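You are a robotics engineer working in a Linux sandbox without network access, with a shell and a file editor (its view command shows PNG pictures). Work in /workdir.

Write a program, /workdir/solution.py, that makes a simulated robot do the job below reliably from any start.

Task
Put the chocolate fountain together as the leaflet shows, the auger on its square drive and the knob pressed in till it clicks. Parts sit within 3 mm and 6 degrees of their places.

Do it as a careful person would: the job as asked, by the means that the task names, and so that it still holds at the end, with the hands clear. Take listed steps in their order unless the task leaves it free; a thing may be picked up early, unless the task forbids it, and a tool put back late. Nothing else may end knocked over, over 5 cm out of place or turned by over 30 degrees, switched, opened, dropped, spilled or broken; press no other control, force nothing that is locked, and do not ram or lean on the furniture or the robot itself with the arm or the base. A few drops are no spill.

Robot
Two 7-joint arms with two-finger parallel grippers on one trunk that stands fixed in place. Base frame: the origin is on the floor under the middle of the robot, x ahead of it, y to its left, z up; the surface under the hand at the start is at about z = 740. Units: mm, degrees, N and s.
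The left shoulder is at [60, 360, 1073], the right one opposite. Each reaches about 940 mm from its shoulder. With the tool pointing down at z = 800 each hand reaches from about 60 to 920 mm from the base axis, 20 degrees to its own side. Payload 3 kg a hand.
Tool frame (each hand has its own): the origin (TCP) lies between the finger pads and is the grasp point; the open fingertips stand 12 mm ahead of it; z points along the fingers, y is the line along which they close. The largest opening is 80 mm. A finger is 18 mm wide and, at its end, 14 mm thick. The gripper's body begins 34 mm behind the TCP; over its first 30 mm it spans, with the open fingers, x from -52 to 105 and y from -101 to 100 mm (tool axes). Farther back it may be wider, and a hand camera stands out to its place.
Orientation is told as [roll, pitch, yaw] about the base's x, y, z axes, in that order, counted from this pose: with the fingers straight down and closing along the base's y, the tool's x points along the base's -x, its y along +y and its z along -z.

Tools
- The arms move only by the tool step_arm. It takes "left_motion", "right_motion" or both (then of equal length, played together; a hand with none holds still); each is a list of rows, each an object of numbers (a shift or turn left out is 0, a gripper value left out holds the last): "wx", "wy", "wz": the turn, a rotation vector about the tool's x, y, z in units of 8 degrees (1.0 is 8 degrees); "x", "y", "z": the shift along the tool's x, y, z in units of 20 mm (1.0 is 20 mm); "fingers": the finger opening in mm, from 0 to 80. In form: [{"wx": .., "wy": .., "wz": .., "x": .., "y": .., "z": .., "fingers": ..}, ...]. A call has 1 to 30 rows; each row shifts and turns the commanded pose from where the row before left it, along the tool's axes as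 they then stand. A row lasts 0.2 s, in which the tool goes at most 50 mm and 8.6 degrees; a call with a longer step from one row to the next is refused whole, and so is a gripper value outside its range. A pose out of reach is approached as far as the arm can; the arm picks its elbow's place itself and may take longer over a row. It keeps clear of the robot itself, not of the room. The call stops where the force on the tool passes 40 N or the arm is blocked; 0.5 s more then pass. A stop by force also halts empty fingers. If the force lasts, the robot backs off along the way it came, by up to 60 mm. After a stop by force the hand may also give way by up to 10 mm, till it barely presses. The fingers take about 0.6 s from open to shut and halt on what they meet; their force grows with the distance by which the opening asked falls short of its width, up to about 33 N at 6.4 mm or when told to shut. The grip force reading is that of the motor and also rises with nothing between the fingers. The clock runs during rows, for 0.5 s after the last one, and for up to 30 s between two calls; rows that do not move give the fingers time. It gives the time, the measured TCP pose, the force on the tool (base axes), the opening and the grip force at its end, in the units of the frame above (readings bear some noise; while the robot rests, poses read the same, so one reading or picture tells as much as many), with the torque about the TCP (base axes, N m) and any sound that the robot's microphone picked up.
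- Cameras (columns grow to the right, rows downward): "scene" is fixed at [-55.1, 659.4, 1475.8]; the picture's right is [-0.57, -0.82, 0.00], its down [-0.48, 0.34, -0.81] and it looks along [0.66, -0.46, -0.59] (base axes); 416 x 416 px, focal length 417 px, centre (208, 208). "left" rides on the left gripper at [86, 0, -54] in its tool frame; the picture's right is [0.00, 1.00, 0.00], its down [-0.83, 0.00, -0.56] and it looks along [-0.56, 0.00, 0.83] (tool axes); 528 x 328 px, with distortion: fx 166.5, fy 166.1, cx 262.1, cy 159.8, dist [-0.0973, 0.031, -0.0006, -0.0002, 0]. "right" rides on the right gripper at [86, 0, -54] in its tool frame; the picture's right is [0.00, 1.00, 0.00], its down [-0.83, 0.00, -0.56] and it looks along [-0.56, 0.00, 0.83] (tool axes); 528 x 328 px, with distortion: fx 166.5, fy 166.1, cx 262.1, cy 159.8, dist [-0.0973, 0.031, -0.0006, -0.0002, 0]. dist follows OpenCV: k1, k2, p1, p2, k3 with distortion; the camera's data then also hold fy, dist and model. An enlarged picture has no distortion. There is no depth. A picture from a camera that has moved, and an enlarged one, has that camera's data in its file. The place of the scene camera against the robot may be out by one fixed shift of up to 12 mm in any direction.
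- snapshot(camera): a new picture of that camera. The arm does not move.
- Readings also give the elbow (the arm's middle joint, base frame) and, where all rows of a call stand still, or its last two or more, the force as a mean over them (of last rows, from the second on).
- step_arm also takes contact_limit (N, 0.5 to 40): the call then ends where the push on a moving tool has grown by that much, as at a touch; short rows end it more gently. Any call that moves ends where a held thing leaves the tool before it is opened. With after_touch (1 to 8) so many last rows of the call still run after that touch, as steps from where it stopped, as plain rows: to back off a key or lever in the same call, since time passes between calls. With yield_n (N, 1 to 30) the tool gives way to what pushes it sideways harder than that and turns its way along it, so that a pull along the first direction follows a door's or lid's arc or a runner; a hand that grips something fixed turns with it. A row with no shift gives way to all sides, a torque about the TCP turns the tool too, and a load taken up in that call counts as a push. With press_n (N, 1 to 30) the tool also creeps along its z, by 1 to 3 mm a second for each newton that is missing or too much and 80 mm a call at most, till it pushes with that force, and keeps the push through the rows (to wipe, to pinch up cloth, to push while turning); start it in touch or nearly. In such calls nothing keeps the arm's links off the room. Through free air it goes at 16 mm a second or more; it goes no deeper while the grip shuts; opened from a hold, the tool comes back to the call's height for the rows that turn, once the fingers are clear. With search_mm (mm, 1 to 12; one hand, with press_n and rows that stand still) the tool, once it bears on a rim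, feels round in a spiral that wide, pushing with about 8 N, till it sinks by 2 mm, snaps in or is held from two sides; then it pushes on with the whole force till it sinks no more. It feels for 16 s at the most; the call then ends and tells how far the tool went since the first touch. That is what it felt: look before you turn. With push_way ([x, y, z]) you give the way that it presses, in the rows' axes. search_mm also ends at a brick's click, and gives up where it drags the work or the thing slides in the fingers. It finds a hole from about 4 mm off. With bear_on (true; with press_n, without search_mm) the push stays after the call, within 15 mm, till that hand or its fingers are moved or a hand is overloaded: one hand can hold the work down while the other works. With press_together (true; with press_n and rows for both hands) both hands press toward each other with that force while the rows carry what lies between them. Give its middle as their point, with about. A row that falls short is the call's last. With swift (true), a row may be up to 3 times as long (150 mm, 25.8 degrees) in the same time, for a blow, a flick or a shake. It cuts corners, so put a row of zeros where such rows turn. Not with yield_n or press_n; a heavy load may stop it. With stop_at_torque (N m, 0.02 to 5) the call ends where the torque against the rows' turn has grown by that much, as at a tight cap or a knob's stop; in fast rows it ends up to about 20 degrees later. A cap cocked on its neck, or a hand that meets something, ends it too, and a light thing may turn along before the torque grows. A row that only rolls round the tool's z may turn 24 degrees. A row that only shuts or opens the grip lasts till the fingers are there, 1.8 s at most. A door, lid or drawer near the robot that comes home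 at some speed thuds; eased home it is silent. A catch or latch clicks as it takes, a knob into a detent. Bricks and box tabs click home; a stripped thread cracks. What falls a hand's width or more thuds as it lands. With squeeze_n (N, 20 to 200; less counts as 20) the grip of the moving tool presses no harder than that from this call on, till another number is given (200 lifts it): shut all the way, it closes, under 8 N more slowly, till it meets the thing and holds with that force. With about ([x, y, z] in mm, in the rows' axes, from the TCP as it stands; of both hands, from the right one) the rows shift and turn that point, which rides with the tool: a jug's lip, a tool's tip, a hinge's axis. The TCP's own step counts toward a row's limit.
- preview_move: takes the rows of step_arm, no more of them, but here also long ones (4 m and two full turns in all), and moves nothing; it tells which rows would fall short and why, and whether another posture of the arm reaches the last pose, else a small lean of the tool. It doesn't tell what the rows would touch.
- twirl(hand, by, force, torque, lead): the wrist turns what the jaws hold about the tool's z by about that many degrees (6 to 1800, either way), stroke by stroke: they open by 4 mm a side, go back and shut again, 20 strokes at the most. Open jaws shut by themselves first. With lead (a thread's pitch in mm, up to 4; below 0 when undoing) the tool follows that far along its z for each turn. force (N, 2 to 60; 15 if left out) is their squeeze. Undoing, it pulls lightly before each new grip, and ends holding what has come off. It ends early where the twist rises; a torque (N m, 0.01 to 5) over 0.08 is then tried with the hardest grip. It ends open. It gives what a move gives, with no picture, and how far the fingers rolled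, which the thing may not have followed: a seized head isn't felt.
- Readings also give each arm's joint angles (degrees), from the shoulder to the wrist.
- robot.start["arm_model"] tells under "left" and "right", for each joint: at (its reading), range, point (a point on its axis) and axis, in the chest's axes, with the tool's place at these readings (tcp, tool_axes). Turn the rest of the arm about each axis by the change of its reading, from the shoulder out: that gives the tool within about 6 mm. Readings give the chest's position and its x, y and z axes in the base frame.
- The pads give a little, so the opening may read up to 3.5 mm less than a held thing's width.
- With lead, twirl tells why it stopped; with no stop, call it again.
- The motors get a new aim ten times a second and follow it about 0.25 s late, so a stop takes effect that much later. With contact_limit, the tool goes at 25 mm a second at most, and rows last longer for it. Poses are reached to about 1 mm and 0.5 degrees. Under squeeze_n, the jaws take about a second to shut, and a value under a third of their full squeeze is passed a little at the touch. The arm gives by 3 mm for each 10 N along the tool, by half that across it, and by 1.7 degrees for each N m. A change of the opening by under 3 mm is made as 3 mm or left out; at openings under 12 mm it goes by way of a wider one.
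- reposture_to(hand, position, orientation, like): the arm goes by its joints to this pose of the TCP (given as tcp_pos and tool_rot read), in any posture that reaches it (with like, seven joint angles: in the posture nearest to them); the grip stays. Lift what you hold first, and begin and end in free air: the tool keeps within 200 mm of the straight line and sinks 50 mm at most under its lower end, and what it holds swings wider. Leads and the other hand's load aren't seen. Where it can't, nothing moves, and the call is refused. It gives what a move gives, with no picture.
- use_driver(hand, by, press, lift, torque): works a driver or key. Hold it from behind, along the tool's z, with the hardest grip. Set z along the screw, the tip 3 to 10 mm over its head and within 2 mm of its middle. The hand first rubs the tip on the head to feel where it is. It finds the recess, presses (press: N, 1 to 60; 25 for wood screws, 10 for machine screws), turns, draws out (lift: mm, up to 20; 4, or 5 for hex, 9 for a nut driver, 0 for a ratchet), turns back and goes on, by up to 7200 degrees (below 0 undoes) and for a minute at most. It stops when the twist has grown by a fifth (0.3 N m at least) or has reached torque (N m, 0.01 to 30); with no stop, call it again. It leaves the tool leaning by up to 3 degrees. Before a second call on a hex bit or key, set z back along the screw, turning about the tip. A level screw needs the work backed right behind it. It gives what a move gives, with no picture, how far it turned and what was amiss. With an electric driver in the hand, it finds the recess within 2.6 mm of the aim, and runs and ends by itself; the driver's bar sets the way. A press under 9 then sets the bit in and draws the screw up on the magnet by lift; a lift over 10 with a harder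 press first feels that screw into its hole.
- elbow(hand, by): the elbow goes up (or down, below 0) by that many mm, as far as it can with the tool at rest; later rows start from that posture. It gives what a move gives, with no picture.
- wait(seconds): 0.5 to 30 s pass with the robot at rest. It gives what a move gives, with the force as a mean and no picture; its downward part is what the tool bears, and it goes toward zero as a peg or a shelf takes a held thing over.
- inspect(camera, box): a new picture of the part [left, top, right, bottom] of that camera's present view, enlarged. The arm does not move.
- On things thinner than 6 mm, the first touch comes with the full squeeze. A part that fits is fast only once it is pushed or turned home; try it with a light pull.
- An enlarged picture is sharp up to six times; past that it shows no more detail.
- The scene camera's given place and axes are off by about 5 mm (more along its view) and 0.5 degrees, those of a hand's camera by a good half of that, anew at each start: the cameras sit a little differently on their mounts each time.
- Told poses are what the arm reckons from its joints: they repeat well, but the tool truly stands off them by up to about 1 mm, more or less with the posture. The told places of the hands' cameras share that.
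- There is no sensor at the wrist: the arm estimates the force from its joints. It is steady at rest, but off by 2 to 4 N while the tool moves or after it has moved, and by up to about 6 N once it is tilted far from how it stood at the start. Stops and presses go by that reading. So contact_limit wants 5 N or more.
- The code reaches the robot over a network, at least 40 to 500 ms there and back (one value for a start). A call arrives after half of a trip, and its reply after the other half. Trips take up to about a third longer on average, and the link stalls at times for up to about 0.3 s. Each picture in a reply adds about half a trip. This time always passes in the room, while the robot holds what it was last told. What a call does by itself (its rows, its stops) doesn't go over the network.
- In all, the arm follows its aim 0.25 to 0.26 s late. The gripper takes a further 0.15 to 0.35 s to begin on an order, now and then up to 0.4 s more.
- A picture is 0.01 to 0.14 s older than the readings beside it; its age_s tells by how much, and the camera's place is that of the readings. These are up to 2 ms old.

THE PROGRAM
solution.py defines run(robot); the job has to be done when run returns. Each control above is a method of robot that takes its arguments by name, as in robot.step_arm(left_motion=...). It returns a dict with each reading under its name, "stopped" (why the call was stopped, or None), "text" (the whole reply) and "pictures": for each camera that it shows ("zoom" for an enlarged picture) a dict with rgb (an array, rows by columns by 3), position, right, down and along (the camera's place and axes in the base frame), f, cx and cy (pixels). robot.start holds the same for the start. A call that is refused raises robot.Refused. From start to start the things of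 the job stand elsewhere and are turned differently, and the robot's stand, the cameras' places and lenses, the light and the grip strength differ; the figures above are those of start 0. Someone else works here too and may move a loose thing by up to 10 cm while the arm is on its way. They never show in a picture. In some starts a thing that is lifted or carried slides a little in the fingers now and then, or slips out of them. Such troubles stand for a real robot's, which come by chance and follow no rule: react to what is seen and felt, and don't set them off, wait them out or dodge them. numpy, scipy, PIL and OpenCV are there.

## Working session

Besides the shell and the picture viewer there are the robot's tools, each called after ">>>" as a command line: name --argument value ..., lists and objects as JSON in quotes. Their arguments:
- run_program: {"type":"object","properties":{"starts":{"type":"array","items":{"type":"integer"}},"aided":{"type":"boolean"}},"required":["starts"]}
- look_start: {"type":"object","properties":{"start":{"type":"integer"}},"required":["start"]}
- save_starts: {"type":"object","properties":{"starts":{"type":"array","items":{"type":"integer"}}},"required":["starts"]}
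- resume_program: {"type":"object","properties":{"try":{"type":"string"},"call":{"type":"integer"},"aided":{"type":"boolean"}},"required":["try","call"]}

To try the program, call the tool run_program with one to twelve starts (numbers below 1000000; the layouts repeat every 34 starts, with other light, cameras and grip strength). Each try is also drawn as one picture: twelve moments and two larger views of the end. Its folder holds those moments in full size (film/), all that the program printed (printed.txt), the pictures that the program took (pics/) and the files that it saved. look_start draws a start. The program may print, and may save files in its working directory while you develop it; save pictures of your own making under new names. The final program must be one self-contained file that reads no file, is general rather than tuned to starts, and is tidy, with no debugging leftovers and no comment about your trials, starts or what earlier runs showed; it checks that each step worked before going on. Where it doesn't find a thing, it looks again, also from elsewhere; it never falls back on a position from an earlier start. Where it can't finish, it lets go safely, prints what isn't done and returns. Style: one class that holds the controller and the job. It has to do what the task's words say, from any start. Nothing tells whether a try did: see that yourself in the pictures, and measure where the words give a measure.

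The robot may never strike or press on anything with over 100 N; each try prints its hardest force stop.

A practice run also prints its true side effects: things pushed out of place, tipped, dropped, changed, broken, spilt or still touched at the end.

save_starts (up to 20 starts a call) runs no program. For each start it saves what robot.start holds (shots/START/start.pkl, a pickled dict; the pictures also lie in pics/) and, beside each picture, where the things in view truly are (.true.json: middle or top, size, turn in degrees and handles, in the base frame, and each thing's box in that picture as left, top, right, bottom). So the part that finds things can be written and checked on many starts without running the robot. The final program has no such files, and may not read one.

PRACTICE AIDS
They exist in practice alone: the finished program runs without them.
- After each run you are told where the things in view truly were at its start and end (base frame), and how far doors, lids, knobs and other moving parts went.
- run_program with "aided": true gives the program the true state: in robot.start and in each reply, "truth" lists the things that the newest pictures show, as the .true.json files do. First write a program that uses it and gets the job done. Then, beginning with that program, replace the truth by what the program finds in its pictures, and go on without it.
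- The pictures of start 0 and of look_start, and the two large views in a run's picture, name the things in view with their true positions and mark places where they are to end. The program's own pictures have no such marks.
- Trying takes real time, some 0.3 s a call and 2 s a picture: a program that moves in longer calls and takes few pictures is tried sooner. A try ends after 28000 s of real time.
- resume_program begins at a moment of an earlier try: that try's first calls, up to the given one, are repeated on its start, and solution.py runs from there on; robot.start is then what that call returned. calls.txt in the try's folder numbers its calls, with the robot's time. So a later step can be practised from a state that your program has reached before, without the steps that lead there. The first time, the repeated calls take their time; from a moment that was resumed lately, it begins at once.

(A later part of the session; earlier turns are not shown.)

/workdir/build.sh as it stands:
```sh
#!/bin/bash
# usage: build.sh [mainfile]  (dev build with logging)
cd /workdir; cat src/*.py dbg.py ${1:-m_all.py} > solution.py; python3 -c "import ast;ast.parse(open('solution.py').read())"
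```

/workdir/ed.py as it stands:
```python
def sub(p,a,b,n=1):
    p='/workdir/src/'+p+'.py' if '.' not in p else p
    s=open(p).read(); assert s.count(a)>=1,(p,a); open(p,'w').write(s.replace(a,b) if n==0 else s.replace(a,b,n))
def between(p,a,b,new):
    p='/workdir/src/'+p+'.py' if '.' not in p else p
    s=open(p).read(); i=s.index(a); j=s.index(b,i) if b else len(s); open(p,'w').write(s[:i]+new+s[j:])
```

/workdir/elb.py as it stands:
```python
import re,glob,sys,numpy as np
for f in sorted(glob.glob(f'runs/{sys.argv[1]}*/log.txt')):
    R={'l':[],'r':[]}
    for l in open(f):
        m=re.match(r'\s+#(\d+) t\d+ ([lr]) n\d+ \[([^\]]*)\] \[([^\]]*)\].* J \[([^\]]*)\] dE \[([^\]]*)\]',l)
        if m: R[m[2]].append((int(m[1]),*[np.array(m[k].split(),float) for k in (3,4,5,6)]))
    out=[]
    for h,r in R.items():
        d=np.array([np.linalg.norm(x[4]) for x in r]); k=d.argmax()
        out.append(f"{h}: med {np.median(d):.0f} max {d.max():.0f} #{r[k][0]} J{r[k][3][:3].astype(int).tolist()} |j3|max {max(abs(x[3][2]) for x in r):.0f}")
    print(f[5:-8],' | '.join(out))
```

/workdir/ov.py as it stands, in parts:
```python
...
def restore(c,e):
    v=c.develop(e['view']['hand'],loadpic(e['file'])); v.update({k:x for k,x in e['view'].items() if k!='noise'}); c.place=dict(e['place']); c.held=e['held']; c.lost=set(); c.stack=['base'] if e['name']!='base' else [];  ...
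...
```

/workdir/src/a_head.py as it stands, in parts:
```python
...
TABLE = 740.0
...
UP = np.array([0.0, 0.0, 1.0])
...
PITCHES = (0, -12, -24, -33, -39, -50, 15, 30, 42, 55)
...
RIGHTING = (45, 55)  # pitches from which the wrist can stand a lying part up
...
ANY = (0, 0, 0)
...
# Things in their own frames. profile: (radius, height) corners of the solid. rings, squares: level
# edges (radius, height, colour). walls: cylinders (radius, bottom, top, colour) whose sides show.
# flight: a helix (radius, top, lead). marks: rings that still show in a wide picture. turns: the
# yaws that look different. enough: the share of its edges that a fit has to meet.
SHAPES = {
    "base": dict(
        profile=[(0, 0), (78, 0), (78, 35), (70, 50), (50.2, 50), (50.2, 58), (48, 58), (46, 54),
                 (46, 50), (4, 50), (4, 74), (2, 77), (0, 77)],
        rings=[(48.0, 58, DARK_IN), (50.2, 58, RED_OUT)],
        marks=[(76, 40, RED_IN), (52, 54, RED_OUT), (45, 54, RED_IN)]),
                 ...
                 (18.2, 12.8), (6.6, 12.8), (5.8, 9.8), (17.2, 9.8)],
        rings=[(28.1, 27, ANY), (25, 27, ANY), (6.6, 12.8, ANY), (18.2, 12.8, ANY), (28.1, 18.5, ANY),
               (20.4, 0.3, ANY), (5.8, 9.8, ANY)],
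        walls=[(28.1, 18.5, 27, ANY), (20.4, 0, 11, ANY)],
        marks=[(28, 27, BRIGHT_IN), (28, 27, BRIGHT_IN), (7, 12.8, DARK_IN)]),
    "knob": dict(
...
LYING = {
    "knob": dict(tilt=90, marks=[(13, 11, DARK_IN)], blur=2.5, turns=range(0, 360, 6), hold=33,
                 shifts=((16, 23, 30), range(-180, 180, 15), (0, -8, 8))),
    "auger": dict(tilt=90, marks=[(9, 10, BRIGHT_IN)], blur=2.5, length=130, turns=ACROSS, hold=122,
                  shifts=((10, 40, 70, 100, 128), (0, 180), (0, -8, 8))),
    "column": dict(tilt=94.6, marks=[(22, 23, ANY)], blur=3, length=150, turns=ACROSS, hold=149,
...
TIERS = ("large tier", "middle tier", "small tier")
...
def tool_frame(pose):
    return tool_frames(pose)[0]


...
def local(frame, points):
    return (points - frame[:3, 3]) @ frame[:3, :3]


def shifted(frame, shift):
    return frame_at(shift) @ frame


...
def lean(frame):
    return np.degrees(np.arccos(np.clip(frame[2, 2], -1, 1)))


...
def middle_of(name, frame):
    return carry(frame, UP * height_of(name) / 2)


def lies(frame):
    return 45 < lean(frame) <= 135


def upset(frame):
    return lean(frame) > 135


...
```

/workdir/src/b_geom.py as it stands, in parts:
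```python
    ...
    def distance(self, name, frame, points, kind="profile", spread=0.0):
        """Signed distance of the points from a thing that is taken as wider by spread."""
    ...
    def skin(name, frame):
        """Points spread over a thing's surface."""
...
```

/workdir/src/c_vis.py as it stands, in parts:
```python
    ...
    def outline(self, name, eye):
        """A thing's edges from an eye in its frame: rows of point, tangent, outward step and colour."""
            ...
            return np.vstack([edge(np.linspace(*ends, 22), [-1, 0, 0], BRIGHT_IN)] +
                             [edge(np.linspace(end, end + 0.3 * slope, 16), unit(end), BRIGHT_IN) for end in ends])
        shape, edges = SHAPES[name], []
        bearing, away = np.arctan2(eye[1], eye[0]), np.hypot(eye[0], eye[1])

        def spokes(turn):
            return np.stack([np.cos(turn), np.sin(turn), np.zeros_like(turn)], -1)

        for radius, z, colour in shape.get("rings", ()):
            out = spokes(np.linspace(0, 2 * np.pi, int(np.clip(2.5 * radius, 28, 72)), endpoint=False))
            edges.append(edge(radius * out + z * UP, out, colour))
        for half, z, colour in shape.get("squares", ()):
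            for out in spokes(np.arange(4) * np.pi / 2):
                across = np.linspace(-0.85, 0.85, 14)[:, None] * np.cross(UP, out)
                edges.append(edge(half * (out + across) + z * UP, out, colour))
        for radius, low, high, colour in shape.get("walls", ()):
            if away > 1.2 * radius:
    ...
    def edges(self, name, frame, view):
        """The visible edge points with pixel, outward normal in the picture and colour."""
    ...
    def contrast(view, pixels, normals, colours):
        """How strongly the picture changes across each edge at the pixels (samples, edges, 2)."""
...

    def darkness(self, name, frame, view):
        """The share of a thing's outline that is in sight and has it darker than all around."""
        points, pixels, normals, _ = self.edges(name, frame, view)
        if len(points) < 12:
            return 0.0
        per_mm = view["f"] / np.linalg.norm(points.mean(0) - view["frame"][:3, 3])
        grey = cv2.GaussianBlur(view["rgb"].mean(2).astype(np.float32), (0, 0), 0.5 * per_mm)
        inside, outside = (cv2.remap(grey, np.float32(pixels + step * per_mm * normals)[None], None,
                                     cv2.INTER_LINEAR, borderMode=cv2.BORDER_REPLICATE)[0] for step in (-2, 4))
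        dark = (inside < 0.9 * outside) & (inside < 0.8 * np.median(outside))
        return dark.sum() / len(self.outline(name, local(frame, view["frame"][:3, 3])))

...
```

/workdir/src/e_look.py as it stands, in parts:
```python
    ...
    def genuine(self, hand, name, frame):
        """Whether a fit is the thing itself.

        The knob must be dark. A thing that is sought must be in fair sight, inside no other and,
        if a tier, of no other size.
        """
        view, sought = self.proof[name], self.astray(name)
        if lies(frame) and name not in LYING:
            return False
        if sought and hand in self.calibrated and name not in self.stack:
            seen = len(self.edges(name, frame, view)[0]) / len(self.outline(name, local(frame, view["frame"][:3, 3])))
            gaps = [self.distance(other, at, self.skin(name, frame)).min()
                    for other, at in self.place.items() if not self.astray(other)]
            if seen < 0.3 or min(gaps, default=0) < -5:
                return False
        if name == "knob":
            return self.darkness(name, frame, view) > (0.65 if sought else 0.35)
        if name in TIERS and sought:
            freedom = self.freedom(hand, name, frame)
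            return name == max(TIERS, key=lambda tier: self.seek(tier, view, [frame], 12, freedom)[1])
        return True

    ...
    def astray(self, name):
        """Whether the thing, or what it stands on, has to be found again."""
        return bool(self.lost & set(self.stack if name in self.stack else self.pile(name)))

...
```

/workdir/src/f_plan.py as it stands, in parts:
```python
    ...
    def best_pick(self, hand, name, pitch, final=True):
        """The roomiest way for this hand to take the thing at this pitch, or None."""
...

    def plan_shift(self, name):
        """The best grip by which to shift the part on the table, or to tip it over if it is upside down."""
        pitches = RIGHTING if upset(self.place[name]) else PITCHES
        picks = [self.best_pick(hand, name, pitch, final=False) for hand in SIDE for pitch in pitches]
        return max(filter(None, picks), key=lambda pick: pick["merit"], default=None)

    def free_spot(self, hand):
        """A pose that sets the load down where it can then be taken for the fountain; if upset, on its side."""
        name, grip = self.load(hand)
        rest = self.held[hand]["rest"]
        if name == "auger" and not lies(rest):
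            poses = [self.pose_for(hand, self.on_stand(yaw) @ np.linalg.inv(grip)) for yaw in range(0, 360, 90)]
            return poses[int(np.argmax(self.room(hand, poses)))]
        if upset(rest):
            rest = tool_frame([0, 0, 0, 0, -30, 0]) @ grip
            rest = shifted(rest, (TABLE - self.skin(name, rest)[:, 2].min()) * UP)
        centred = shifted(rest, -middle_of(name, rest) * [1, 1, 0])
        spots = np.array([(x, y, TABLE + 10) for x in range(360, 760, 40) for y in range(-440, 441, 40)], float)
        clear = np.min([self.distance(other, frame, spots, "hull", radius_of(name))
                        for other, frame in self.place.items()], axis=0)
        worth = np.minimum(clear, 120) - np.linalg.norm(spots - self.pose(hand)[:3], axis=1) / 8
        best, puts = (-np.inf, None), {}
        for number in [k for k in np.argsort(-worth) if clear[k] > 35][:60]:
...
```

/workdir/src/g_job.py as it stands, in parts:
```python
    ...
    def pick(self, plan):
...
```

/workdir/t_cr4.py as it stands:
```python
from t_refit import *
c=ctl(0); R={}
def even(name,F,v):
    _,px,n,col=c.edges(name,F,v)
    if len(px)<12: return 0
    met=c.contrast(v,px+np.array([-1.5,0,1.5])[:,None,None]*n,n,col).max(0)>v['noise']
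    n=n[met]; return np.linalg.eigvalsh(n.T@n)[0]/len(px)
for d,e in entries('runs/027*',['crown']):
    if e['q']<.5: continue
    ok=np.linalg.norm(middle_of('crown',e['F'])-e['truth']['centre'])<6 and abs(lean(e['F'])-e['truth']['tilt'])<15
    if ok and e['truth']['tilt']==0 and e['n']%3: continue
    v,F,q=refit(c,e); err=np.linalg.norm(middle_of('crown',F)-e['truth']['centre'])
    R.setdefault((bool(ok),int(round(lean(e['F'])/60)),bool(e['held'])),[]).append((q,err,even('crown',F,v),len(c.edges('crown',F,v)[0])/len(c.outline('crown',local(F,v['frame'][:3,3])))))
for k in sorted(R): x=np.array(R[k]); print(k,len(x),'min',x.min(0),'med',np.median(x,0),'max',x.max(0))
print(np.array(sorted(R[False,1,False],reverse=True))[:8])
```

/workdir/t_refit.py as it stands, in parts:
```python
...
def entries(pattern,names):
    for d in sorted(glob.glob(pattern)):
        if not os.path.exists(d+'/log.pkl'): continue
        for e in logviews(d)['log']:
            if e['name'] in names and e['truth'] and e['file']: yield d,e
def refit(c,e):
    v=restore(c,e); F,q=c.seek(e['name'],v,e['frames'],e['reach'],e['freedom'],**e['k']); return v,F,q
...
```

```bash
cd /workdir && python3 - <<'E'
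from ed import *
sub('a_head','''        walls=[(28.1, 18.5, 27, ANY), (20.4, 0, 11, ANY)],
''','')
sub('c_vis','''    def darkness(self''','''    def support(self, name, frame, view):
        """How much of a thing's outline is met, counting only the direction in which that is least."""
        _, pixels, normals, colours = self.edges(name, frame, view)
        around = pixels + np.array([-1.5, 0, 1.5])[:, None, None] * normals
        met = normals[self.contrast(view, around, normals, colours).max(0) > view["noise"]]
        return np.linalg.eigvalsh(met.T @ met)[0] / len(self.outline(name, local(frame, view["frame"][:3, 3])))

    def darkness(self''')
E
OMP_NUM_THREADS=1 python3 t_cr4.py | head -7 & cat > t_exp.py <<'E'
from t_refit import *
c=ctl(0); R={}
for d,e in entries('runs/02[2-7]*',list(SHAPES)):
        n=e['name']
        if e['reach']<16 or e['q']<0.58 or n=='crown' and '027' not in d and '73' not in d: continue
        ok=np.linalg.norm((middle_of(n,e['F'])-e['truth']['centre'])[:2])<14
        v=restore(c,e); c.place={k:x for k,x in c.place.items() if k not in TIERS or np.linalg.norm(x[:2,3]-e['F'][:2,3])>30}; F=e['F']
        if len(c.edges(n,F,v)[0])<5: continue
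        R.setdefault((n,int(round(lean(F)/70)),bool(ok)),[]).append(round(c.support(n,F,v),2))
for k in sorted(R): x=np.sort(R[k]); print(k,len(x),x[:5],np.median(x).round(2),x[-3:])
E
OMP_NUM_THREADS=1 python3 t_exp.py; wait
```

```text
('auger', 1, False) 1 [0.04] 0.04 [0.04]
('auger', 1, True) 5 [0.2  0.21 0.24 0.34 0.41] 0.24 [0.24 0.34 0.41]
('auger stand', 0, True) 34 [0.25 0.29 0.31 0.33 0.33] 0.38 [0.41 0.41 0.47]
('base', 0, True) 37 [0.39 0.4  0.41 0.43 0.44] 0.47 [0.48 0.49 0.49]
('basin', 0, True) 50 [0.33 0.34 0.36 0.37 0.38] 0.46 [0.49 0.5  0.5 ]
('column', 0, True) 34 [0.21 0.22 0.22 0.23 0.23] 0.24 [0.25 0.25 0.25]
('column', 1, True) 1 [0.25] 0.25 [0.25]
('crown', 0, False) 3 [0.03 0.04 0.06] 0.04 [0.03 0.04 0.06]
('crown', 0, True) 17 [0.3  0.34 0.34 0.34 0.35] 0.35 [0.36 0.36 0.36]
('crown', 1, False) 21 [0. 0. 0. 0. 0.] 0.01 [0.02 0.02 0.02]
('crown', 1, True) 2 [0.15 0.23] 0.19 [0.15 0.23]
('crown', 3, True) 7 [0.15 0.23 0.24 0.26 0.26] 0.26 [0.26 0.26 0.26]
('knob', 1, False) 24 [0.   0.01 0.02 0.03 0.07] 0.15 [0.24 0.25 0.35]
('knob', 1, True) 36 [0.22 0.25 0.26 0.27 0.31] 0.33 [0.38 0.38 0.42]
('knob stand', 0, True) 33 [0.35 0.37 0.38 0.38 0.38] 0.4 [0.48 0.49 0.49]
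('large tier', 0, True) 39 [0.31 0.31 0.33 0.34 0.34] 0.4 [0.42 0.43 0.43]
('middle tier', 0, True) 38 [0.07 0.15 0.17 0.27 0.28] 0.38 [0.4 0.4 0.4]
('small tier', 0, True) 38 [0.22 0.32 0.33 0.33 0.33] 0.38 [0.42 0.42 0.42]
('tub', 0, True) 4 [0.36 0.46 0.46 0.46] 0.46 [0.46 0.46 0.46]
(False, 1, False) 24 min [ 0.2  35.3   0.    0.12] med [  0.44 142.04   0.03   0.41] max [  0.73 416.05   0.27   0.56]
(False, 3, False) 3 min [0.59 8.8  0.43 0.31] med [0.59 8.84 0.46 0.54] max [ 0.6  10.44  0.47  0.55]
(True, 0, False) 23 min [0.78 0.46 0.35 0.73] med [0.84 1.29 0.45 0.74] max [0.9  5.08 0.48 0.76]
(True, 0, True) 11 min [0.57 0.51 0.15 0.34] med [0.74 0.96 0.27 0.5 ] max [0.81 4.65 0.41 0.73]
(True, 1, False) 6 min [0.56 0.41 0.2  0.56] med [0.66 1.95 0.25 0.63] max [0.77 2.52 0.31 0.75]
(True, 1, True) 2 min [0.71 1.11 0.15 0.51] med [0.75 1.59 0.19 0.56] max [0.79 2.06 0.23 0.61]
(True, 3, False) 13 min [0.79 0.87 0.42 0.33] med [0.82 1.25 0.47 0.47] max [0.9  2.29 0.5  0.55]
```

```bash
cd /workdir && cat > t_cr5.py <<'E'
from t_refit import *
import sys
c=ctl(0)
E=[]
for d,e in list(entries('runs/027*',['crown']))+list(entries('runs/025_start7[0-2]',['crown'])):
    ok=np.linalg.norm(middle_of('crown',e['F'])-e['truth']['centre'])<6 and abs(lean(e['F'])-e['truth']['tilt'])<15 and e['q']>.5
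    if ok and (e['truth']['tilt'] or e['held'] or e['n']%6==0): E.append(e)
B=[(28.1,27,ANY),(25,27,ANY),(6.6,12.8,ANY),(18.2,12.8,ANY)]
V={'a':[(28.1,18.5),(20.4,.3),(5.8,9.8)],'b':[(28.1,18.5),(20.4,.3)],'c':[(20.4,.3),(5.8,9.8)],'d':[(28.1,19),(20,0)],'e':[(28.1,18.5),(5.8,9.8)],'f':[(28.1,18.5)]}
for k in sys.argv[1]:
    SHAPES['crown']['rings']=B+[(*x,ANY) for x in V[k]]; R={}
    for e in E:
        v,F,q=refit(c,e); R.setdefault((int(round(lean(e['F'])/60)),int(bool(e['held']))),[]).append((q,np.linalg.norm(middle_of('crown',F)-e['truth']['centre'])))
    print(k,' | '.join(f"{j} q{np.array(x)[:,0].min():.2f}/{np.median(np.array(x)[:,0]):.2f} e{np.median(np.array(x)[:,1]):.1f}/{np.array(x)[:,1].max():.1f}" for j,x in sorted(R.items())))
E
OMP_NUM_THREADS=1 python3 t_cr5.py abc & OMP_NUM_THREADS=1 python3 t_cr5.py def; wait
```

```text
d (0, 0) q0.79/0.83 e1.4/5.3 | (0, 1) q0.54/0.76 e1.0/2.3 | (1, 0) q0.59/0.66 e1.8/3.8 | (1, 1) q0.71/0.72 e1.7/2.1 | (3, 0) q0.77/0.81 e2.2/3.3
e (0, 0) q0.76/0.85 e1.3/5.1 | (0, 1) q0.58/0.77 e1.0/3.2 | (1, 0) q0.54/0.67 e2.2/3.8 | (1, 1) q0.69/0.72 e1.5/2.0 | (3, 0) q0.67/0.84 e1.6/3.3
f (0, 0) q0.80/0.87 e1.4/5.3 | (0, 1) q0.56/0.80 e1.0/5.9 | (1, 0) q0.55/0.69 e2.1/2.5 | (1, 1) q0.70/0.75 e1.5/1.9 | (3, 0) q0.69/0.81 e2.2/7.1
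a (0, 0) q0.78/0.83 e1.4/5.1 | (0, 1) q0.57/0.77 e1.0/4.6 | (1, 0) q0.56/0.66 e2.0/2.5 | (1, 1) q0.71/0.75 e1.6/2.1 | (3, 0) q0.79/0.82 e1.3/2.3
b (0, 0) q0.81/0.86 e1.4/5.4 | (0, 1) q0.53/0.79 e1.0/4.6 | (1, 0) q0.57/0.68 e2.0/2.5 | (1, 1) q0.72/0.76 e1.6/2.1 | (3, 0) q0.76/0.78 e1.3/2.1
c (0, 0) q0.78/0.86 e1.3/5.8 | (0, 1) q0.67/0.83 e1.0/1.8 | (1, 0) q0.66/0.70 e1.6/2.6 | (1, 1) q0.78/0.83 e1.5/2.0 | (3, 0) q0.67/0.83 e1.1/8.0
```

```bash
cd /workdir && python3 - <<'E'
from ed import *
sub('a_head','''(18.2, 12.8, ANY), (28.1, 18.5, ANY),
               (20.4, 0.3, ANY), (5.8, 9.8, ANY)],
''','''(18.2, 12.8, ANY), (20.4, 0.3, ANY)],
        under=[(28.1, 18.5, ANY), (5.8, 9.8, ANY)],
''')
sub('a_head','''# edges (radius, height, colour). walls: cylinders (radius, bottom, top, colour) whose sides show.
# flight: a helix (radius, top, lead). marks: rings that still show in a wide picture. turns: the
# yaws that look different. enough: the share of its edges that a fit has to meet.''','''# edges (radius, height, colour). under: rings that are clear only from below. walls: cylinders
# (radius, bottom, top, colour) whose sides show. flight: a helix (radius, top, lead). marks: rings
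# that still show in a wide picture. turns: the yaws that look different. enough: the share of its
# edges that a fit has to meet.''')
sub('c_vis','for radius, z, colour in shape.get("rings", ()):','for radius, z, colour in shape.get("rings", []) + (shape.get("under", []) if eye[2] < 0 else []):')
between('e_look','        The knob must be dark. A thing','        if name == "knob":\n            return self.darkness','''        The knob must be dark. A thing that is sought must be in fair sight, inside no other and,
        if a tier, of no other size.
        """
        view, sought = self.proof[name], self.astray(name)
        if lies(frame) and name not in LYING:
            return False
        if sought and hand in self.calibrated and name not in self.stack:
            gaps = [self.distance(other, at, self.skin(name, frame)).min()
                    for other, at in self.place.items() if not self.astray(other)]
            if self.support(name, frame, view) < 0.1 or min(gaps, default=0) < -5:
                return False
''')
between('f_plan','    def plan_shift(','    def free_spot','''    def plan_shift(self, name):
        """The best grip by which to shift the part on the table, and to tip it if it is upset; or None."""
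        picks = []
        for pitches in (RIGHTING, PITCHES) if upset(self.place[name]) else (PITCHES,):
            picks = picks or list(filter(None, (self.best_pick(hand, name, pitch, final=False)
                                                for hand in SIDE for pitch in pitches)))
        return max(picks, key=lambda pick: pick["merit"], default=None)

''')
sub('f_plan','        if upset(rest):\n','        if upset(rest) and lean(tool_frame([0, 0, 0, 0, -30, 0]) @ grip) < 110:\n')
E
sed -i "s/^V={.*/V={'g':[(20.4,.3)],'h':[]}/" t_cr5.py;  OMP_NUM_THREADS=1 python3 t_cr5.py g & OMP_NUM_THREADS=1 python3 t_cr5.py h; wait; grep -n "def free_spot" -A14 src/f_plan.py
```

```text
h (0, 0) q0.81/0.91 e1.4/5.7 | (0, 1) q0.75/0.86 e1.0/1.8 | (1, 0) q0.63/0.75 e0.8/1.9 | (1, 1) q0.84/0.88 e1.5/1.9 | (3, 0) q0.67/0.84 e1.6/3.3
g (0, 0) q0.82/0.90 e1.4/5.7 | (0, 1) q0.73/0.86 e1.0/1.8 | (1, 0) q0.65/0.72 e1.6/2.5 | (1, 1) q0.79/0.85 e1.5/2.0 | (3, 0) q0.79/0.82 e1.3/2.3
94:    def free_spot(self, hand):
95-        """A pose that sets the load down where it can then be taken for the fountain; if upset, on its side."""
96-        name, grip = self.load(hand)
97-        rest = self.held[hand]["rest"]
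98-        if name == "auger" and not lies(rest):
99-            poses = [self.pose_for(hand, self.on_stand(yaw) @ np.linalg.inv(grip)) for yaw in range(0, 360, 90)]
100-            return poses[int(np.argmax(self.room(hand, poses)))]
101-        if upset(rest) and lean(tool_frame([0, 0, 0, 0, -30, 0]) @ grip) < 110:
102-            rest = tool_frame([0, 0, 0, 0, -30, 0]) @ grip
103-            rest = shifted(rest, (TABLE - self.skin(name, rest)[:, 2].min()) * UP)
104-        centred = shifted(rest, -middle_of(name, rest) * [1, 1, 0])
105-        spots = np.array([(x, y, TABLE + 10) for x in range(360, 760, 40) for y in range(-440, 441, 40)], float)
106-        clear = np.min([self.distance(other, frame, spots, "hull", radius_of(name))
107-                        for other, frame in self.place.items()], axis=0)
108-        worth = np.minimum(clear, 120) - np.linalg.norm(spots - self.pose(hand)[:3], axis=1) / 8
```

```bash
cd /workdir && python3 - <<'E'
from ed import *
sub('f_plan','''        if upset(rest) and lean(tool_frame([0, 0, 0, 0, -30, 0]) @ grip) < 110:
            rest = tool_frame([0, 0, 0, 0, -30, 0]) @ grip
            rest = shifted(rest, (TABLE - self.skin(name, rest)[:, 2].min()) * UP)
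''','''        tilted = tool_frame([0, 0, 0, 0, -30, 0]) @ grip
        if upset(rest) and lean(tilted) < 110:
            rest = shifted(tilted, (TABLE - self.skin(name, tilted)[:, 2].min()) * UP)
''')
E
./build.sh
```

```text
(no output)
```

>>> run_program --starts '[84,85,86,87,88,90,102,103,104,105,106,107]' --aided true

```text
start 84: the program ran to its end; ended at 451 s after 279 calls; force stops 0; side effects: none; picture: runs/028_start84/film.png
truly, at the start (base frame, mm): fountain base middle [560.0, 143.0, 778.0], turned 168.0 degrees; fountain basin middle [530.0, 391.0, 757.0], turned 21.0 degrees; auger middle [764.0, 307.0, 837.0], turned -113.0 degrees; fountain column middle [727.0, 97.0, 824.0], turned 6.0 degrees; large fountain tier middle [526.0, -64.0, 756.0], turned -90.0 degrees; middle fountain tier middle [870.0, -78.0, 756.0], turned 52.0 degrees; small fountain tier middle [446.0, -264.0, 756.0], turned -33.0 degrees; fountain crown middle [839.0, 60.0, 753.0], turned -116.0 degrees; crown knob middle [712.0, 173.0, 751.0], turned -171.0 degrees; auger stand middle [764.0, 307.0, 761.0], turned -113.0 degrees; knob stand middle [765.0, 445.0, 750.0], turned -90.0 degrees
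truly, at the end (base frame, mm): fountain base middle [560.0, 143.0, 778.0], turned 168.0 degrees; fountain basin middle [560.0, 142.0, 807.0], turned -9.0 degrees; auger middle [560.0, 143.0, 869.0], turned -101.0 degrees; fountain column middle [560.0, 142.0, 878.0], turned -9.0 degrees; large fountain tier middle [560.0, 142.0, 850.0], turned -75.0 degrees; middle fountain tier middle [560.0, 141.0, 888.0], turned 157.0 degrees; small fountain tier middle [561.0, 142.0, 924.0], turned -4.0 degrees; fountain crown middle [561.0, 142.0, 966.0], turned -40.0 degrees; crown knob middle [561.0, 142.0, 977.0], turned 71.0 degrees
The fountain is put together.
clock 451 calls 279 cpu 66 stack 9 click True

start 85: the program ran to its end; ended at 531 s after 280 calls; force stops 0; side effects: none; picture: runs/028_start85/film.png
truly, at the start (base frame, mm): fountain base middle [610.0, 110.0, 778.0], turned -123.0 degrees; fountain basin middle [561.0, 361.0, 757.0], turned -128.0 degrees; auger middle [794.0, 192.0, 837.0], turned -81.0 degrees; fountain column middle [874.0, 60.0, 824.0], turned -69.0 degrees; large fountain tier middle [567.0, -107.0, 756.0], turned -96.0 degrees; middle fountain tier middle [856.0, -119.0, 756.0], turned -8.0 degrees; small fountain tier middle [720.0, -258.0, 756.0], turned 88.0 degrees; fountain crown middle [774.0, 19.0, 753.0], turned -62.0 degrees; crown knob middle [824.0, 310.0, 751.0], turned 146.0 degrees; knob stand middle [765.0, 445.0, 750.0], turned -90.0 degrees; auger stand middle [794.0, 192.0, 761.0], turned -81.0 degrees; leaflet middle [954.0, 370.0, 873.0], turned -90.0 degrees
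truly, at the end (base frame, mm): fountain base middle [610.0, 110.0, 778.0], turned -123.0 degrees; fountain basin middle [611.0, 110.0, 807.0], turned -157.0 degrees; auger middle [610.0, 110.0, 869.0], turned -123.0 degrees; fountain column middle [611.0, 110.0, 878.0], turned -144.0 degrees; large fountain tier middle [611.0, 110.0, 850.0], turned -79.0 degrees; middle fountain tier middle [612.0, 111.0, 888.0], turned -7.0 degrees; small fountain tier middle [611.0, 111.0, 924.0], turned 118.0 degrees; fountain crown middle [611.0, 110.0, 966.0], turned -152.0 degrees; crown knob middle [611.0, 110.0, 977.0], turned -122.0 degrees
The fountain is put together.
clock 531 calls 280 cpu 71 stack 9 click True

start 86: the program ran to its end; ended at 633 s after 350 calls; force stops 0; side effects: none; picture: runs/028_start86/film.png
truly, at the start (base frame, mm): fountain base middle [626.0, 1.0, 778.0], turned -82.0 degrees; fountain basin middle [578.0, 277.0, 757.0], turned 35.0 degrees; auger middle [778.0, 108.0, 837.0], turned -91.0 degrees; fountain column middle [741.0, -159.0, 824.0], turned -171.0 degrees; large fountain tier middle [534.0, -205.0, 756.0], turned 112.0 degrees; middle fountain tier middle [810.0, -376.0, 756.0], turned -136.0 degrees; small fountain tier middle [627.0, -387.0, 756.0], turned -180.0 degrees; fountain crown middle [793.0, 263.0, 753.0], turned -69.0 degrees; crown knob middle [792.0, 401.0, 751.0], turned 38.0 degrees; knob stand middle [765.0, 345.0, 750.0], turned -90.0 degrees; auger stand middle [778.0, 108.0, 761.0], turned -91.0 degrees
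truly, at the end (base frame, mm): fountain base middle [626.0, 1.0, 778.0], turned -82.0 degrees; fountain basin middle [627.0, 1.0, 807.0], turned 20.0 degrees; fountain column middle [628.0, 1.0, 878.0], turned -157.0 degrees; large fountain tier middle [628.0, 1.0, 850.0], turned 126.0 degrees; middle fountain tier middle [628.0, 1.0, 888.0], turned -114.0 degrees; small fountain tier middle [627.0, 1.0, 924.0], turned 180.0 degrees; fountain crown middle [628.0, 2.0, 966.0], turned -60.0 degrees; crown knob middle [628.0, 2.0, 977.0], turned -9.0 degrees
Trouble: the crown slipped out of the fingers
Trouble: the knob slipped out of the fingers
MOVED leaflet call 285
Trouble: the knob slipped out of the fingers
The fountain is put together.
clock 632 calls 350 cpu 113 stack 9 click True

start 87: the program ran to its end; ended at 446 s after 279 calls; force stops 0; side effects: none; picture: runs/028_start87/film.png
truly, at the start (base frame, mm): fountain base middle [570.0, 34.0, 778.0], turned -174.0 degrees; fountain basin middle [487.0, 251.0, 757.0], turned -106.0 degrees; auger middle [774.0, 90.0, 837.0], turned -72.0 degrees; fountain column middle [781.0, -144.0, 824.0], turned 18.0 degrees; large fountain tier middle [507.0, -155.0, 756.0], turned 2.0 degrees; middle fountain tier middle [924.0, -285.0, 756.0], turned -17.0 degrees; small fountain tier middle [679.0, -361.0, 756.0], turned 68.0 degrees; fountain crown middle [668.0, 219.0, 753.0], turned -61.0 degrees; crown knob middle [651.0, 364.0, 751.0], turned -111.0 degrees; knob stand middle [765.0, 345.0, 750.0], turned -90.0 degrees; leaflet middle [950.0, 296.0, 873.0], turned -90.0 degrees; auger stand middle [774.0, 90.0, 761.0], turned -72.0 degrees
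truly, at the end (base frame, mm): fountain base middle [570.0, 34.0, 778.0], turned -174.0 degrees; fountain basin middle [570.0, 34.0, 807.0], turned -122.0 degrees; fountain column middle [569.0, 33.0, 878.0], turned 47.0 degrees; large fountain tier middle [570.0, 34.0, 850.0], turned 26.0 degrees; middle fountain tier middle [569.0, 32.0, 888.0], turned 72.0 degrees; small fountain tier middle [570.0, 33.0, 924.0], turned 113.0 degrees; fountain crown middle [569.0, 34.0, 966.0], turned -76.0 degrees; crown knob middle [569.0, 34.0, 977.0], turned 61.0 degrees
MOVED knob call 234
MOVED knob call 235
Trouble: the knob isn't where it was
MOVED knob call 236
The fountain is put together.
clock 446 calls 279 cpu 54 stack 9 click True

start 88: the program ran to its end; ended at 564 s after 327 calls; force stops 0; side effects: none; picture: runs/028_start88/film.png
truly, at the start (base frame, mm): fountain base middle [603.0, -47.0, 778.0], turned 173.0 degrees; fountain basin middle [538.0, 196.0, 757.0], turned 31.0 degrees; auger middle [786.0, 94.0, 837.0], turned -65.0 degrees; fountain column middle [857.0, -370.0, 824.0], turned 20.0 degrees; large fountain tier middle [655.0, -255.0, 756.0], turned 169.0 degrees; middle fountain tier middle [885.0, -231.0, 756.0], turned 92.0 degrees; small fountain tier middle [659.0, -456.0, 756.0], turned 53.0 degrees; fountain crown middle [787.0, -107.0, 753.0], turned 129.0 degrees; crown knob middle [754.0, 239.0, 751.0], turned -10.0 degrees; auger stand middle [786.0, 94.0, 761.0], turned -65.0 degrees; knob stand middle [791.0, 275.0, 750.0], turned -122.0 degrees; leaflet middle [954.0, 220.0, 873.0], turned -90.0 degrees
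truly, at the end (base frame, mm): fountain base middle [631.0, 22.0, 778.0], turned 173.0 degrees; fountain basin middle [631.0, 23.0, 807.0], turned 16.0 degrees; auger middle [631.0, 23.0, 869.0], turned -96.0 degrees; fountain column middle [631.0, 23.0, 878.0], turned 49.0 degrees; large fountain tier middle [631.0, 24.0, 850.0], turned -174.0 degrees; middle fountain tier middle [631.0, 23.0, 888.0], turned 152.0 degrees; small fountain tier middle [631.0, 23.0, 924.0], turned 98.0 degrees; fountain crown middle [630.0, 24.0, 966.0], turned 85.0 degrees; crown knob middle [630.0, 24.0, 977.0], turned 120.0 degrees
MOVED base call 44
MOVED base call 45
MOVED base call 46
Trouble: the right camera's views of the base disagree
The fountain is put together.
clock 564 calls 327 cpu 78 stack 9 click True

start 90: the program ran to its end; ended at 490 s after 288 calls; force stops 0; side effects: none; picture: runs/028_start90/film.png
truly, at the start (base frame, mm): fountain base middle [636.0, -37.0, 778.0], turned 1.0 degrees; fountain basin middle [571.0, 294.0, 757.0], turned -8.0 degrees; auger middle [794.0, 72.0, 837.0], turned -102.0 degrees; fountain column middle [742.0, -176.0, 824.0], turned -44.0 degrees; large fountain tier middle [470.0, -241.0, 756.0], turned -158.0 degrees; middle fountain tier middle [924.0, -283.0, 756.0], turned -40.0 degrees; small fountain tier middle [564.0, -473.0, 756.0], turned 151.0 degrees; fountain crown middle [668.0, 127.0, 753.0], turned -101.0 degrees; crown knob middle [817.0, 367.0, 751.0], turned -168.0 degrees; knob stand middle [765.0, 295.0, 750.0], turned -90.0 degrees; auger stand middle [794.0, 72.0, 761.0], turned -102.0 degrees; leaflet middle [954.0, 220.0, 873.0], turned -90.0 degrees
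truly, at the end (base frame, mm): fountain base middle [636.0, -37.0, 778.0], turned 1.0 degrees; fountain basin middle [636.0, -37.0, 807.0], turned -38.0 degrees; auger middle [635.0, -37.0, 869.0], turned -89.0 degrees; fountain column middle [636.0, -37.0, 878.0], turned -28.0 degrees; large fountain tier middle [636.0, -37.0, 850.0], turned -127.0 degrees; middle fountain tier middle [636.0, -37.0, 888.0], turned 52.0 degrees; small fountain tier middle [636.0, -36.0, 924.0], turned -164.0 degrees; fountain crown middle [636.0, -37.0, 966.0], turned -56.0 degrees; crown knob middle [636.0, -37.0, 977.0], turned 122.0 degrees
The fountain is put together.
clock 490 calls 288 cpu 73 stack 9 click True

start 102: the program ran to its end; ended at 600 s after 287 calls; force stops 0; side effects: none; picture: runs/028_start102/film.png
truly, at the start (base frame, mm): fountain base middle [611.0, 76.0, 778.0], turned -92.0 degrees; fountain basin middle [594.0, 355.0, 757.0], turned 166.0 degrees; auger middle [789.0, 203.0, 837.0], turned -83.0 degrees; fountain column middle [779.0, -116.0, 824.0], turned -67.0 degrees; large fountain tier middle [477.0, -110.0, 756.0], turned 92.0 degrees; middle fountain tier middle [765.0, -271.0, 756.0], turned -149.0 degrees; small fountain tier middle [562.0, -349.0, 756.0], turned 20.0 degrees; fountain crown middle [791.0, -1.0, 753.0], turned 52.0 degrees; crown knob middle [748.0, 486.0, 751.0], turned -163.0 degrees; knob stand middle [765.0, 395.0, 750.0], turned -90.0 degrees; auger stand middle [789.0, 203.0, 761.0], turned -83.0 degrees; leaflet middle [947.0, 359.0, 873.0], turned -90.0 degrees
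truly, at the end (base frame, mm): fountain base middle [611.0, 76.0, 778.0], turned -92.0 degrees; fountain basin middle [611.0, 76.0, 807.0], turned 136.0 degrees; auger middle [611.0, 76.0, 869.0], turned -92.0 degrees; fountain column middle [610.0, 76.0, 878.0], turned -67.0 degrees; large fountain tier middle [610.0, 77.0, 850.0], turned 119.0 degrees; middle fountain tier middle [610.0, 76.0, 888.0], turned -103.0 degrees; small fountain tier middle [611.0, 76.0, 924.0], turned -10.0 degrees; fountain crown middle [610.0, 77.0, 966.0], turned 67.0 degrees; crown knob middle [610.0, 77.0, 977.0], turned 33.0 degrees
The fountain is put together.
clock 599 calls 287 cpu 77 stack 9 click True

start 103: the program ran to its end; ended at 475 s after 297 calls; force stops 0; side effects: none; picture: runs/028_start103/film.png
truly, at the start (base frame, mm): fountain base middle [651.0, -120.0, 778.0], turned -92.0 degrees; fountain basin middle [467.0, 127.0, 757.0], turned -21.0 degrees; auger middle [750.0, 35.0, 837.0], turned -77.0 degrees; fountain column middle [803.0, -180.0, 824.0], turned -80.0 degrees; large fountain tier middle [455.0, -237.0, 756.0], turned 63.0 degrees; middle fountain tier middle [925.0, -291.0, 756.0], turned -123.0 degrees; small fountain tier middle [682.0, -442.0, 756.0], turned 105.0 degrees; fountain crown middle [655.0, 163.0, 753.0], turned -15.0 degrees; crown knob middle [782.0, 340.0, 751.0], turned -126.0 degrees; knob stand middle [727.0, 299.0, 750.0], turned -103.0 degrees; auger stand middle [750.0, 35.0, 761.0], turned -77.0 degrees; leaflet middle [949.0, 183.0, 873.0], turned -89.0 degrees
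truly, at the end (base frame, mm): fountain base middle [651.0, -120.0, 778.0], turned -92.0 degrees; fountain basin middle [650.0, -120.0, 807.0], turned -51.0 degrees; auger middle [651.0, -120.0, 869.0], turned -91.0 degrees; fountain column middle [650.0, -120.0, 878.0], turned -80.0 degrees; large fountain tier middle [650.0, -120.0, 850.0], turned 150.0 degrees; middle fountain tier middle [650.0, -120.0, 888.0], turned -48.0 degrees; small fountain tier middle [650.0, -121.0, 924.0], turned 120.0 degrees; fountain crown middle [650.0, -120.0, 966.0], turned -31.0 degrees; crown knob middle [650.0, -120.0, 977.0], turned 86.0 degrees
The fountain is put together.
clock 475 calls 297 cpu 73 stack 9 click True

start 104: the program ran to its end; ended at 511 s after 293 calls; force stops 0; side effects: none; picture: runs/028_start104/film.png
truly, at the start (base frame, mm): fountain base middle [534.0, 6.0, 778.0], turned 90.0 degrees; fountain basin middle [602.0, 213.0, 757.0], turned -80.0 degrees; auger middle [761.0, 180.0, 837.0], turned -93.0 degrees; fountain column middle [872.0, -72.0, 824.0], turned -10.0 degrees; large fountain tier middle [615.0, -175.0, 756.0], turned -95.0 degrees; middle fountain tier middle [843.0, -219.0, 756.0], turned 122.0 degrees; small fountain tier middle [682.0, -334.0, 756.0], turned -154.0 degrees; fountain crown middle [678.0, 369.0, 753.0], turned 86.0 degrees; crown knob middle [785.0, 268.0, 751.0], turned -74.0 degrees; auger stand middle [761.0, 180.0, 761.0], turned -93.0 degrees; knob stand middle [765.0, 345.0, 750.0], turned -90.0 degrees
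truly, at the end (base frame, mm): fountain base middle [534.0, 6.0, 778.0], turned 90.0 degrees; fountain basin middle [534.0, 6.0, 807.0], turned -95.0 degrees; auger middle [534.0, 6.0, 869.0], turned -90.0 degrees; fountain column middle [533.0, 7.0, 878.0], turned -26.0 degrees; large fountain tier middle [534.0, 7.0, 850.0], turned -48.0 degrees; middle fountain tier middle [533.0, 7.0, 888.0], turned 167.0 degrees; small fountain tier middle [533.0, 7.0, 924.0], turned -105.0 degrees; fountain crown middle [533.0, 7.0, 966.0], turned 55.0 degrees; crown knob middle [533.0, 7.0, 977.0], turned 123.0 degrees
The fountain is put together.
clock 510 calls 293 cpu 73 stack 9 click True

start 105: the program ran to its end; ended at 803 s after 511 calls; force stops 0; side effects: none; picture: runs/028_start105/film.png
truly, at the start (base frame, mm): fountain base middle [672.0, -72.0, 778.0], turned -86.0 degrees; fountain basin middle [542.0, 156.0, 757.0], turned 169.0 degrees; auger middle [785.0, 87.0, 837.0], turned -74.0 degrees; fountain column middle [825.0, -138.0, 824.0], turned -170.0 degrees; large fountain tier middle [546.0, -251.0, 756.0], turned 170.0 degrees; middle fountain tier middle [815.0, -292.0, 756.0], turned -27.0 degrees; small fountain tier middle [599.0, -422.0, 756.0], turned 131.0 degrees; fountain crown middle [761.0, 186.0, 753.0], turned -80.0 degrees; crown knob middle [690.0, 106.0, 751.0], turned 0.0 degrees; knob stand middle [765.0, 295.0, 750.0], turned -90.0 degrees; auger stand middle [785.0, 87.0, 761.0], turned -74.0 degrees
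truly, at the end (base frame, mm): fountain base middle [672.0, -72.0, 778.0], turned -86.0 degrees; fountain basin middle [672.0, -71.0, 807.0], turned 155.0 degrees; fountain column middle [672.0, -71.0, 878.0], turned -155.0 degrees; large fountain tier middle [673.0, -71.0, 850.0], turned -150.0 degrees; middle fountain tier middle [672.0, -71.0, 888.0], turned 3.0 degrees; small fountain tier middle [673.0, -70.0, 924.0], turned 116.0 degrees; fountain crown middle [672.0, -71.0, 966.0], turned 123.0 degrees; crown knob middle [672.0, -71.0, 977.0], turned -138.0 degrees
Trouble: the crown slipped out of the fingers
Trouble: the crown slipped out of the fingers
The fountain is put together.
clock 803 calls 511 cpu 234 stack 9 click True

start 106: the program ran to its end; ended at 548 s after 285 calls; force stops 0; side effects: none; picture: runs/028_start106/film.png
truly, at the start (base frame, mm): fountain base middle [549.0, 24.0, 778.0], turned -95.0 degrees; fountain basin middle [579.0, 285.0, 757.0], turned 74.0 degrees; auger middle [763.0, 132.0, 837.0], turned -67.0 degrees; fountain column middle [833.0, -310.0, 824.0], turned 161.0 degrees; large fountain tier middle [677.0, -177.0, 756.0], turned -146.0 degrees; middle fountain tier middle [886.0, -177.0, 756.0], turned 32.0 degrees; small fountain tier middle [718.0, -462.0, 756.0], turned 105.0 degrees; fountain crown middle [782.0, -35.0, 753.0], turned -92.0 degrees; crown knob middle [770.0, 393.0, 751.0], turned -102.0 degrees; auger stand middle [763.0, 132.0, 761.0], turned -67.0 degrees; knob stand middle [765.0, 295.0, 750.0], turned -90.0 degrees
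truly, at the end (base frame, mm): fountain base middle [549.0, 24.0, 778.0], turned -95.0 degrees; fountain basin middle [549.0, 23.0, 807.0], turned 59.0 degrees; auger middle [549.0, 24.0, 869.0], turned -95.0 degrees; fountain column middle [549.0, 23.0, 878.0], turned -153.0 degrees; large fountain tier middle [549.0, 23.0, 850.0], turned -119.0 degrees; middle fountain tier middle [549.0, 22.0, 888.0], turned 107.0 degrees; small fountain tier middle [549.0, 23.0, 924.0], turned 166.0 degrees; fountain crown middle [548.0, 23.0, 966.0], turned -98.0 degrees; crown knob middle [548.0, 23.0, 977.0], turned 58.0 degrees
The fountain is put together.
clock 548 calls 285 cpu 72 stack 9 click True

start 107: the program ran to its end; ended at 573 s after 351 calls; force stops 0; side effects: none; picture: runs/028_start107/film.png
truly, at the start (base frame, mm): fountain base middle [557.0, -4.0, 778.0], turned 95.0 degrees; fountain basin middle [498.0, 243.0, 757.0], turned -177.0 degrees; auger middle [701.0, 182.0, 837.0], turned -90.0 degrees; fountain column middle [724.0, 18.0, 824.0], turned -159.0 degrees; large fountain tier middle [600.0, -216.0, 756.0], turned -127.0 degrees; middle fountain tier middle [796.0, -231.0, 756.0], turned 162.0 degrees; small fountain tier middle [695.0, -436.0, 756.0], turned -79.0 degrees; fountain crown middle [830.0, -74.0, 753.0], turned -123.0 degrees; crown knob middle [773.0, 423.0, 751.0], turned 105.0 degrees; auger stand middle [701.0, 182.0, 761.0], turned -90.0 degrees
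truly, at the end (base frame, mm): fountain base middle [623.0, -29.0, 778.0], turned 93.0 degrees; fountain basin middle [624.0, -29.0, 807.0], turned 154.0 degrees; auger middle [623.0, -29.0, 869.0], turned -89.0 degrees; fountain column middle [623.0, -29.0, 878.0], turned 154.0 degrees; large fountain tier middle [623.0, -29.0, 850.0], turned -133.0 degrees; middle fountain tier middle [624.0, -29.0, 888.0], turned 177.0 degrees; small fountain tier middle [624.0, -29.0, 924.0], turned -49.0 degrees; fountain crown middle [623.0, -28.0, 966.0], turned 87.0 degrees; crown knob middle [623.0, -28.0, 977.0], turned 58.0 degrees
MOVED base call 31
MOVED base call 33
Trouble: the right camera's views of the base disagree
The fountain is put together.
clock 573 calls 351 cpu 88 stack 9 click True
```

```bash
cd /workdir; cp solution.py /tmp/sol_028.py; cp -r src /tmp/src_028; grep -c leant runs/028*/log.txt | tr '\n' ' '; echo; grep -h "MOVED leaflet" runs/028*/log.txt; python3 elb.py 028 | cut -c1-150; grep -h "heard" runs/028*/log.txt | sed -E 's/.*(heard.*)/\1/' | cut -c1-70 | sed -E 's/[0-9.]+/N/g' | sort | uniq -c; grep -E "^LOW.*False|search_mm" runs/028*/log.txt | cut -c1-110
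```

```text
runs/028_start102/log.txt:0 runs/028_start103/log.txt:0 runs/028_start104/log.txt:0 runs/028_start105/log.txt:0 runs/028_start106/log.txt:0 runs/028_start107/log.txt:0 runs/028_start84/log.txt:0 runs/028_start85/log.txt:0 runs/028_start86/log.txt:0 runs/028_start87/log.txt:0 runs/028_start88/log.txt:0 runs/028_start90/log.txt:0 
MOVED leaflet [945.0, 282.0, 873.0] -> [964.0, 277.0, 873.0] last seen at call 284 now 285
028_start102 l: med 12 max 105 #113 J[2, -50, -20] |j3|max 34 | r: med 39 max 74 #44 J[14, 43, 30] |j3|max 33
028_start103 l: med 34 max 120 #163 J[5, -52, -23] |j3|max 46 | r: med 14 max 102 #63 J[18, 45, 37] |j3|max 37
028_start104 l: med 11 max 135 #117 J[8, -52, -26] |j3|max 42 | r: med 29 max 90 #48 J[3, 32, 35] |j3|max 37
028_start105 l: med 15 max 76 #471 J[-4, -48, -15] |j3|max 32 | r: med 14 max 109 #510 J[3, -50, -21] |j3|max 43
028_start106 l: med 10 max 122 #108 J[6, -51, -23] |j3|max 42 | r: med 33 max 100 #39 J[3, 37, 37] |j3|max 58
028_start107 l: med 24 max 158 #117 J[12, -54, -29] |j3|max 34 | r: med 12 max 102 #37 J[-1, 36, 38] |j3|max 42
028_start84 l: med 4 max 95 #55 J[-19, 27, 41] |j3|max 47 | r: med 23 max 131 #215 J[-8, 39, 57] |j3|max 58
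028_start85 l: med 14 max 139 #154 J[9, -53, -26] |j3|max 39 | r: med 30 max 243 #223 J[28, -63, -40] |j3|max 40
028_start86 l: med 18 max 158 #110 J[13, -54, -30] |j3|max 35 | r: med 36 max 84 #40 J[3, 39, 34] |j3|max 36
028_start87 l: med 13 max 109 #278 J[3, -50, -22] |j3|max 40 | r: med 28 max 92 #188 J[-8, 28, 44] |j3|max 47
028_start88 l: med 36 max 116 #298 J[-37, 28, 67] |j3|max 67 | r: med 15 max 86 #50 J[0, 36, 32] |j3|max 32
028_start90 l: med 24 max 202 #115 J[21, -58, -35] |j3|max 35 | r: med 36 max 119 #176 J[-34, 30, 64] |j3|max 64
     12 heard: snap
      2 heard: thud
runs/028_start103/log.txt:LOW knob slide 2 height 8.5 False
```

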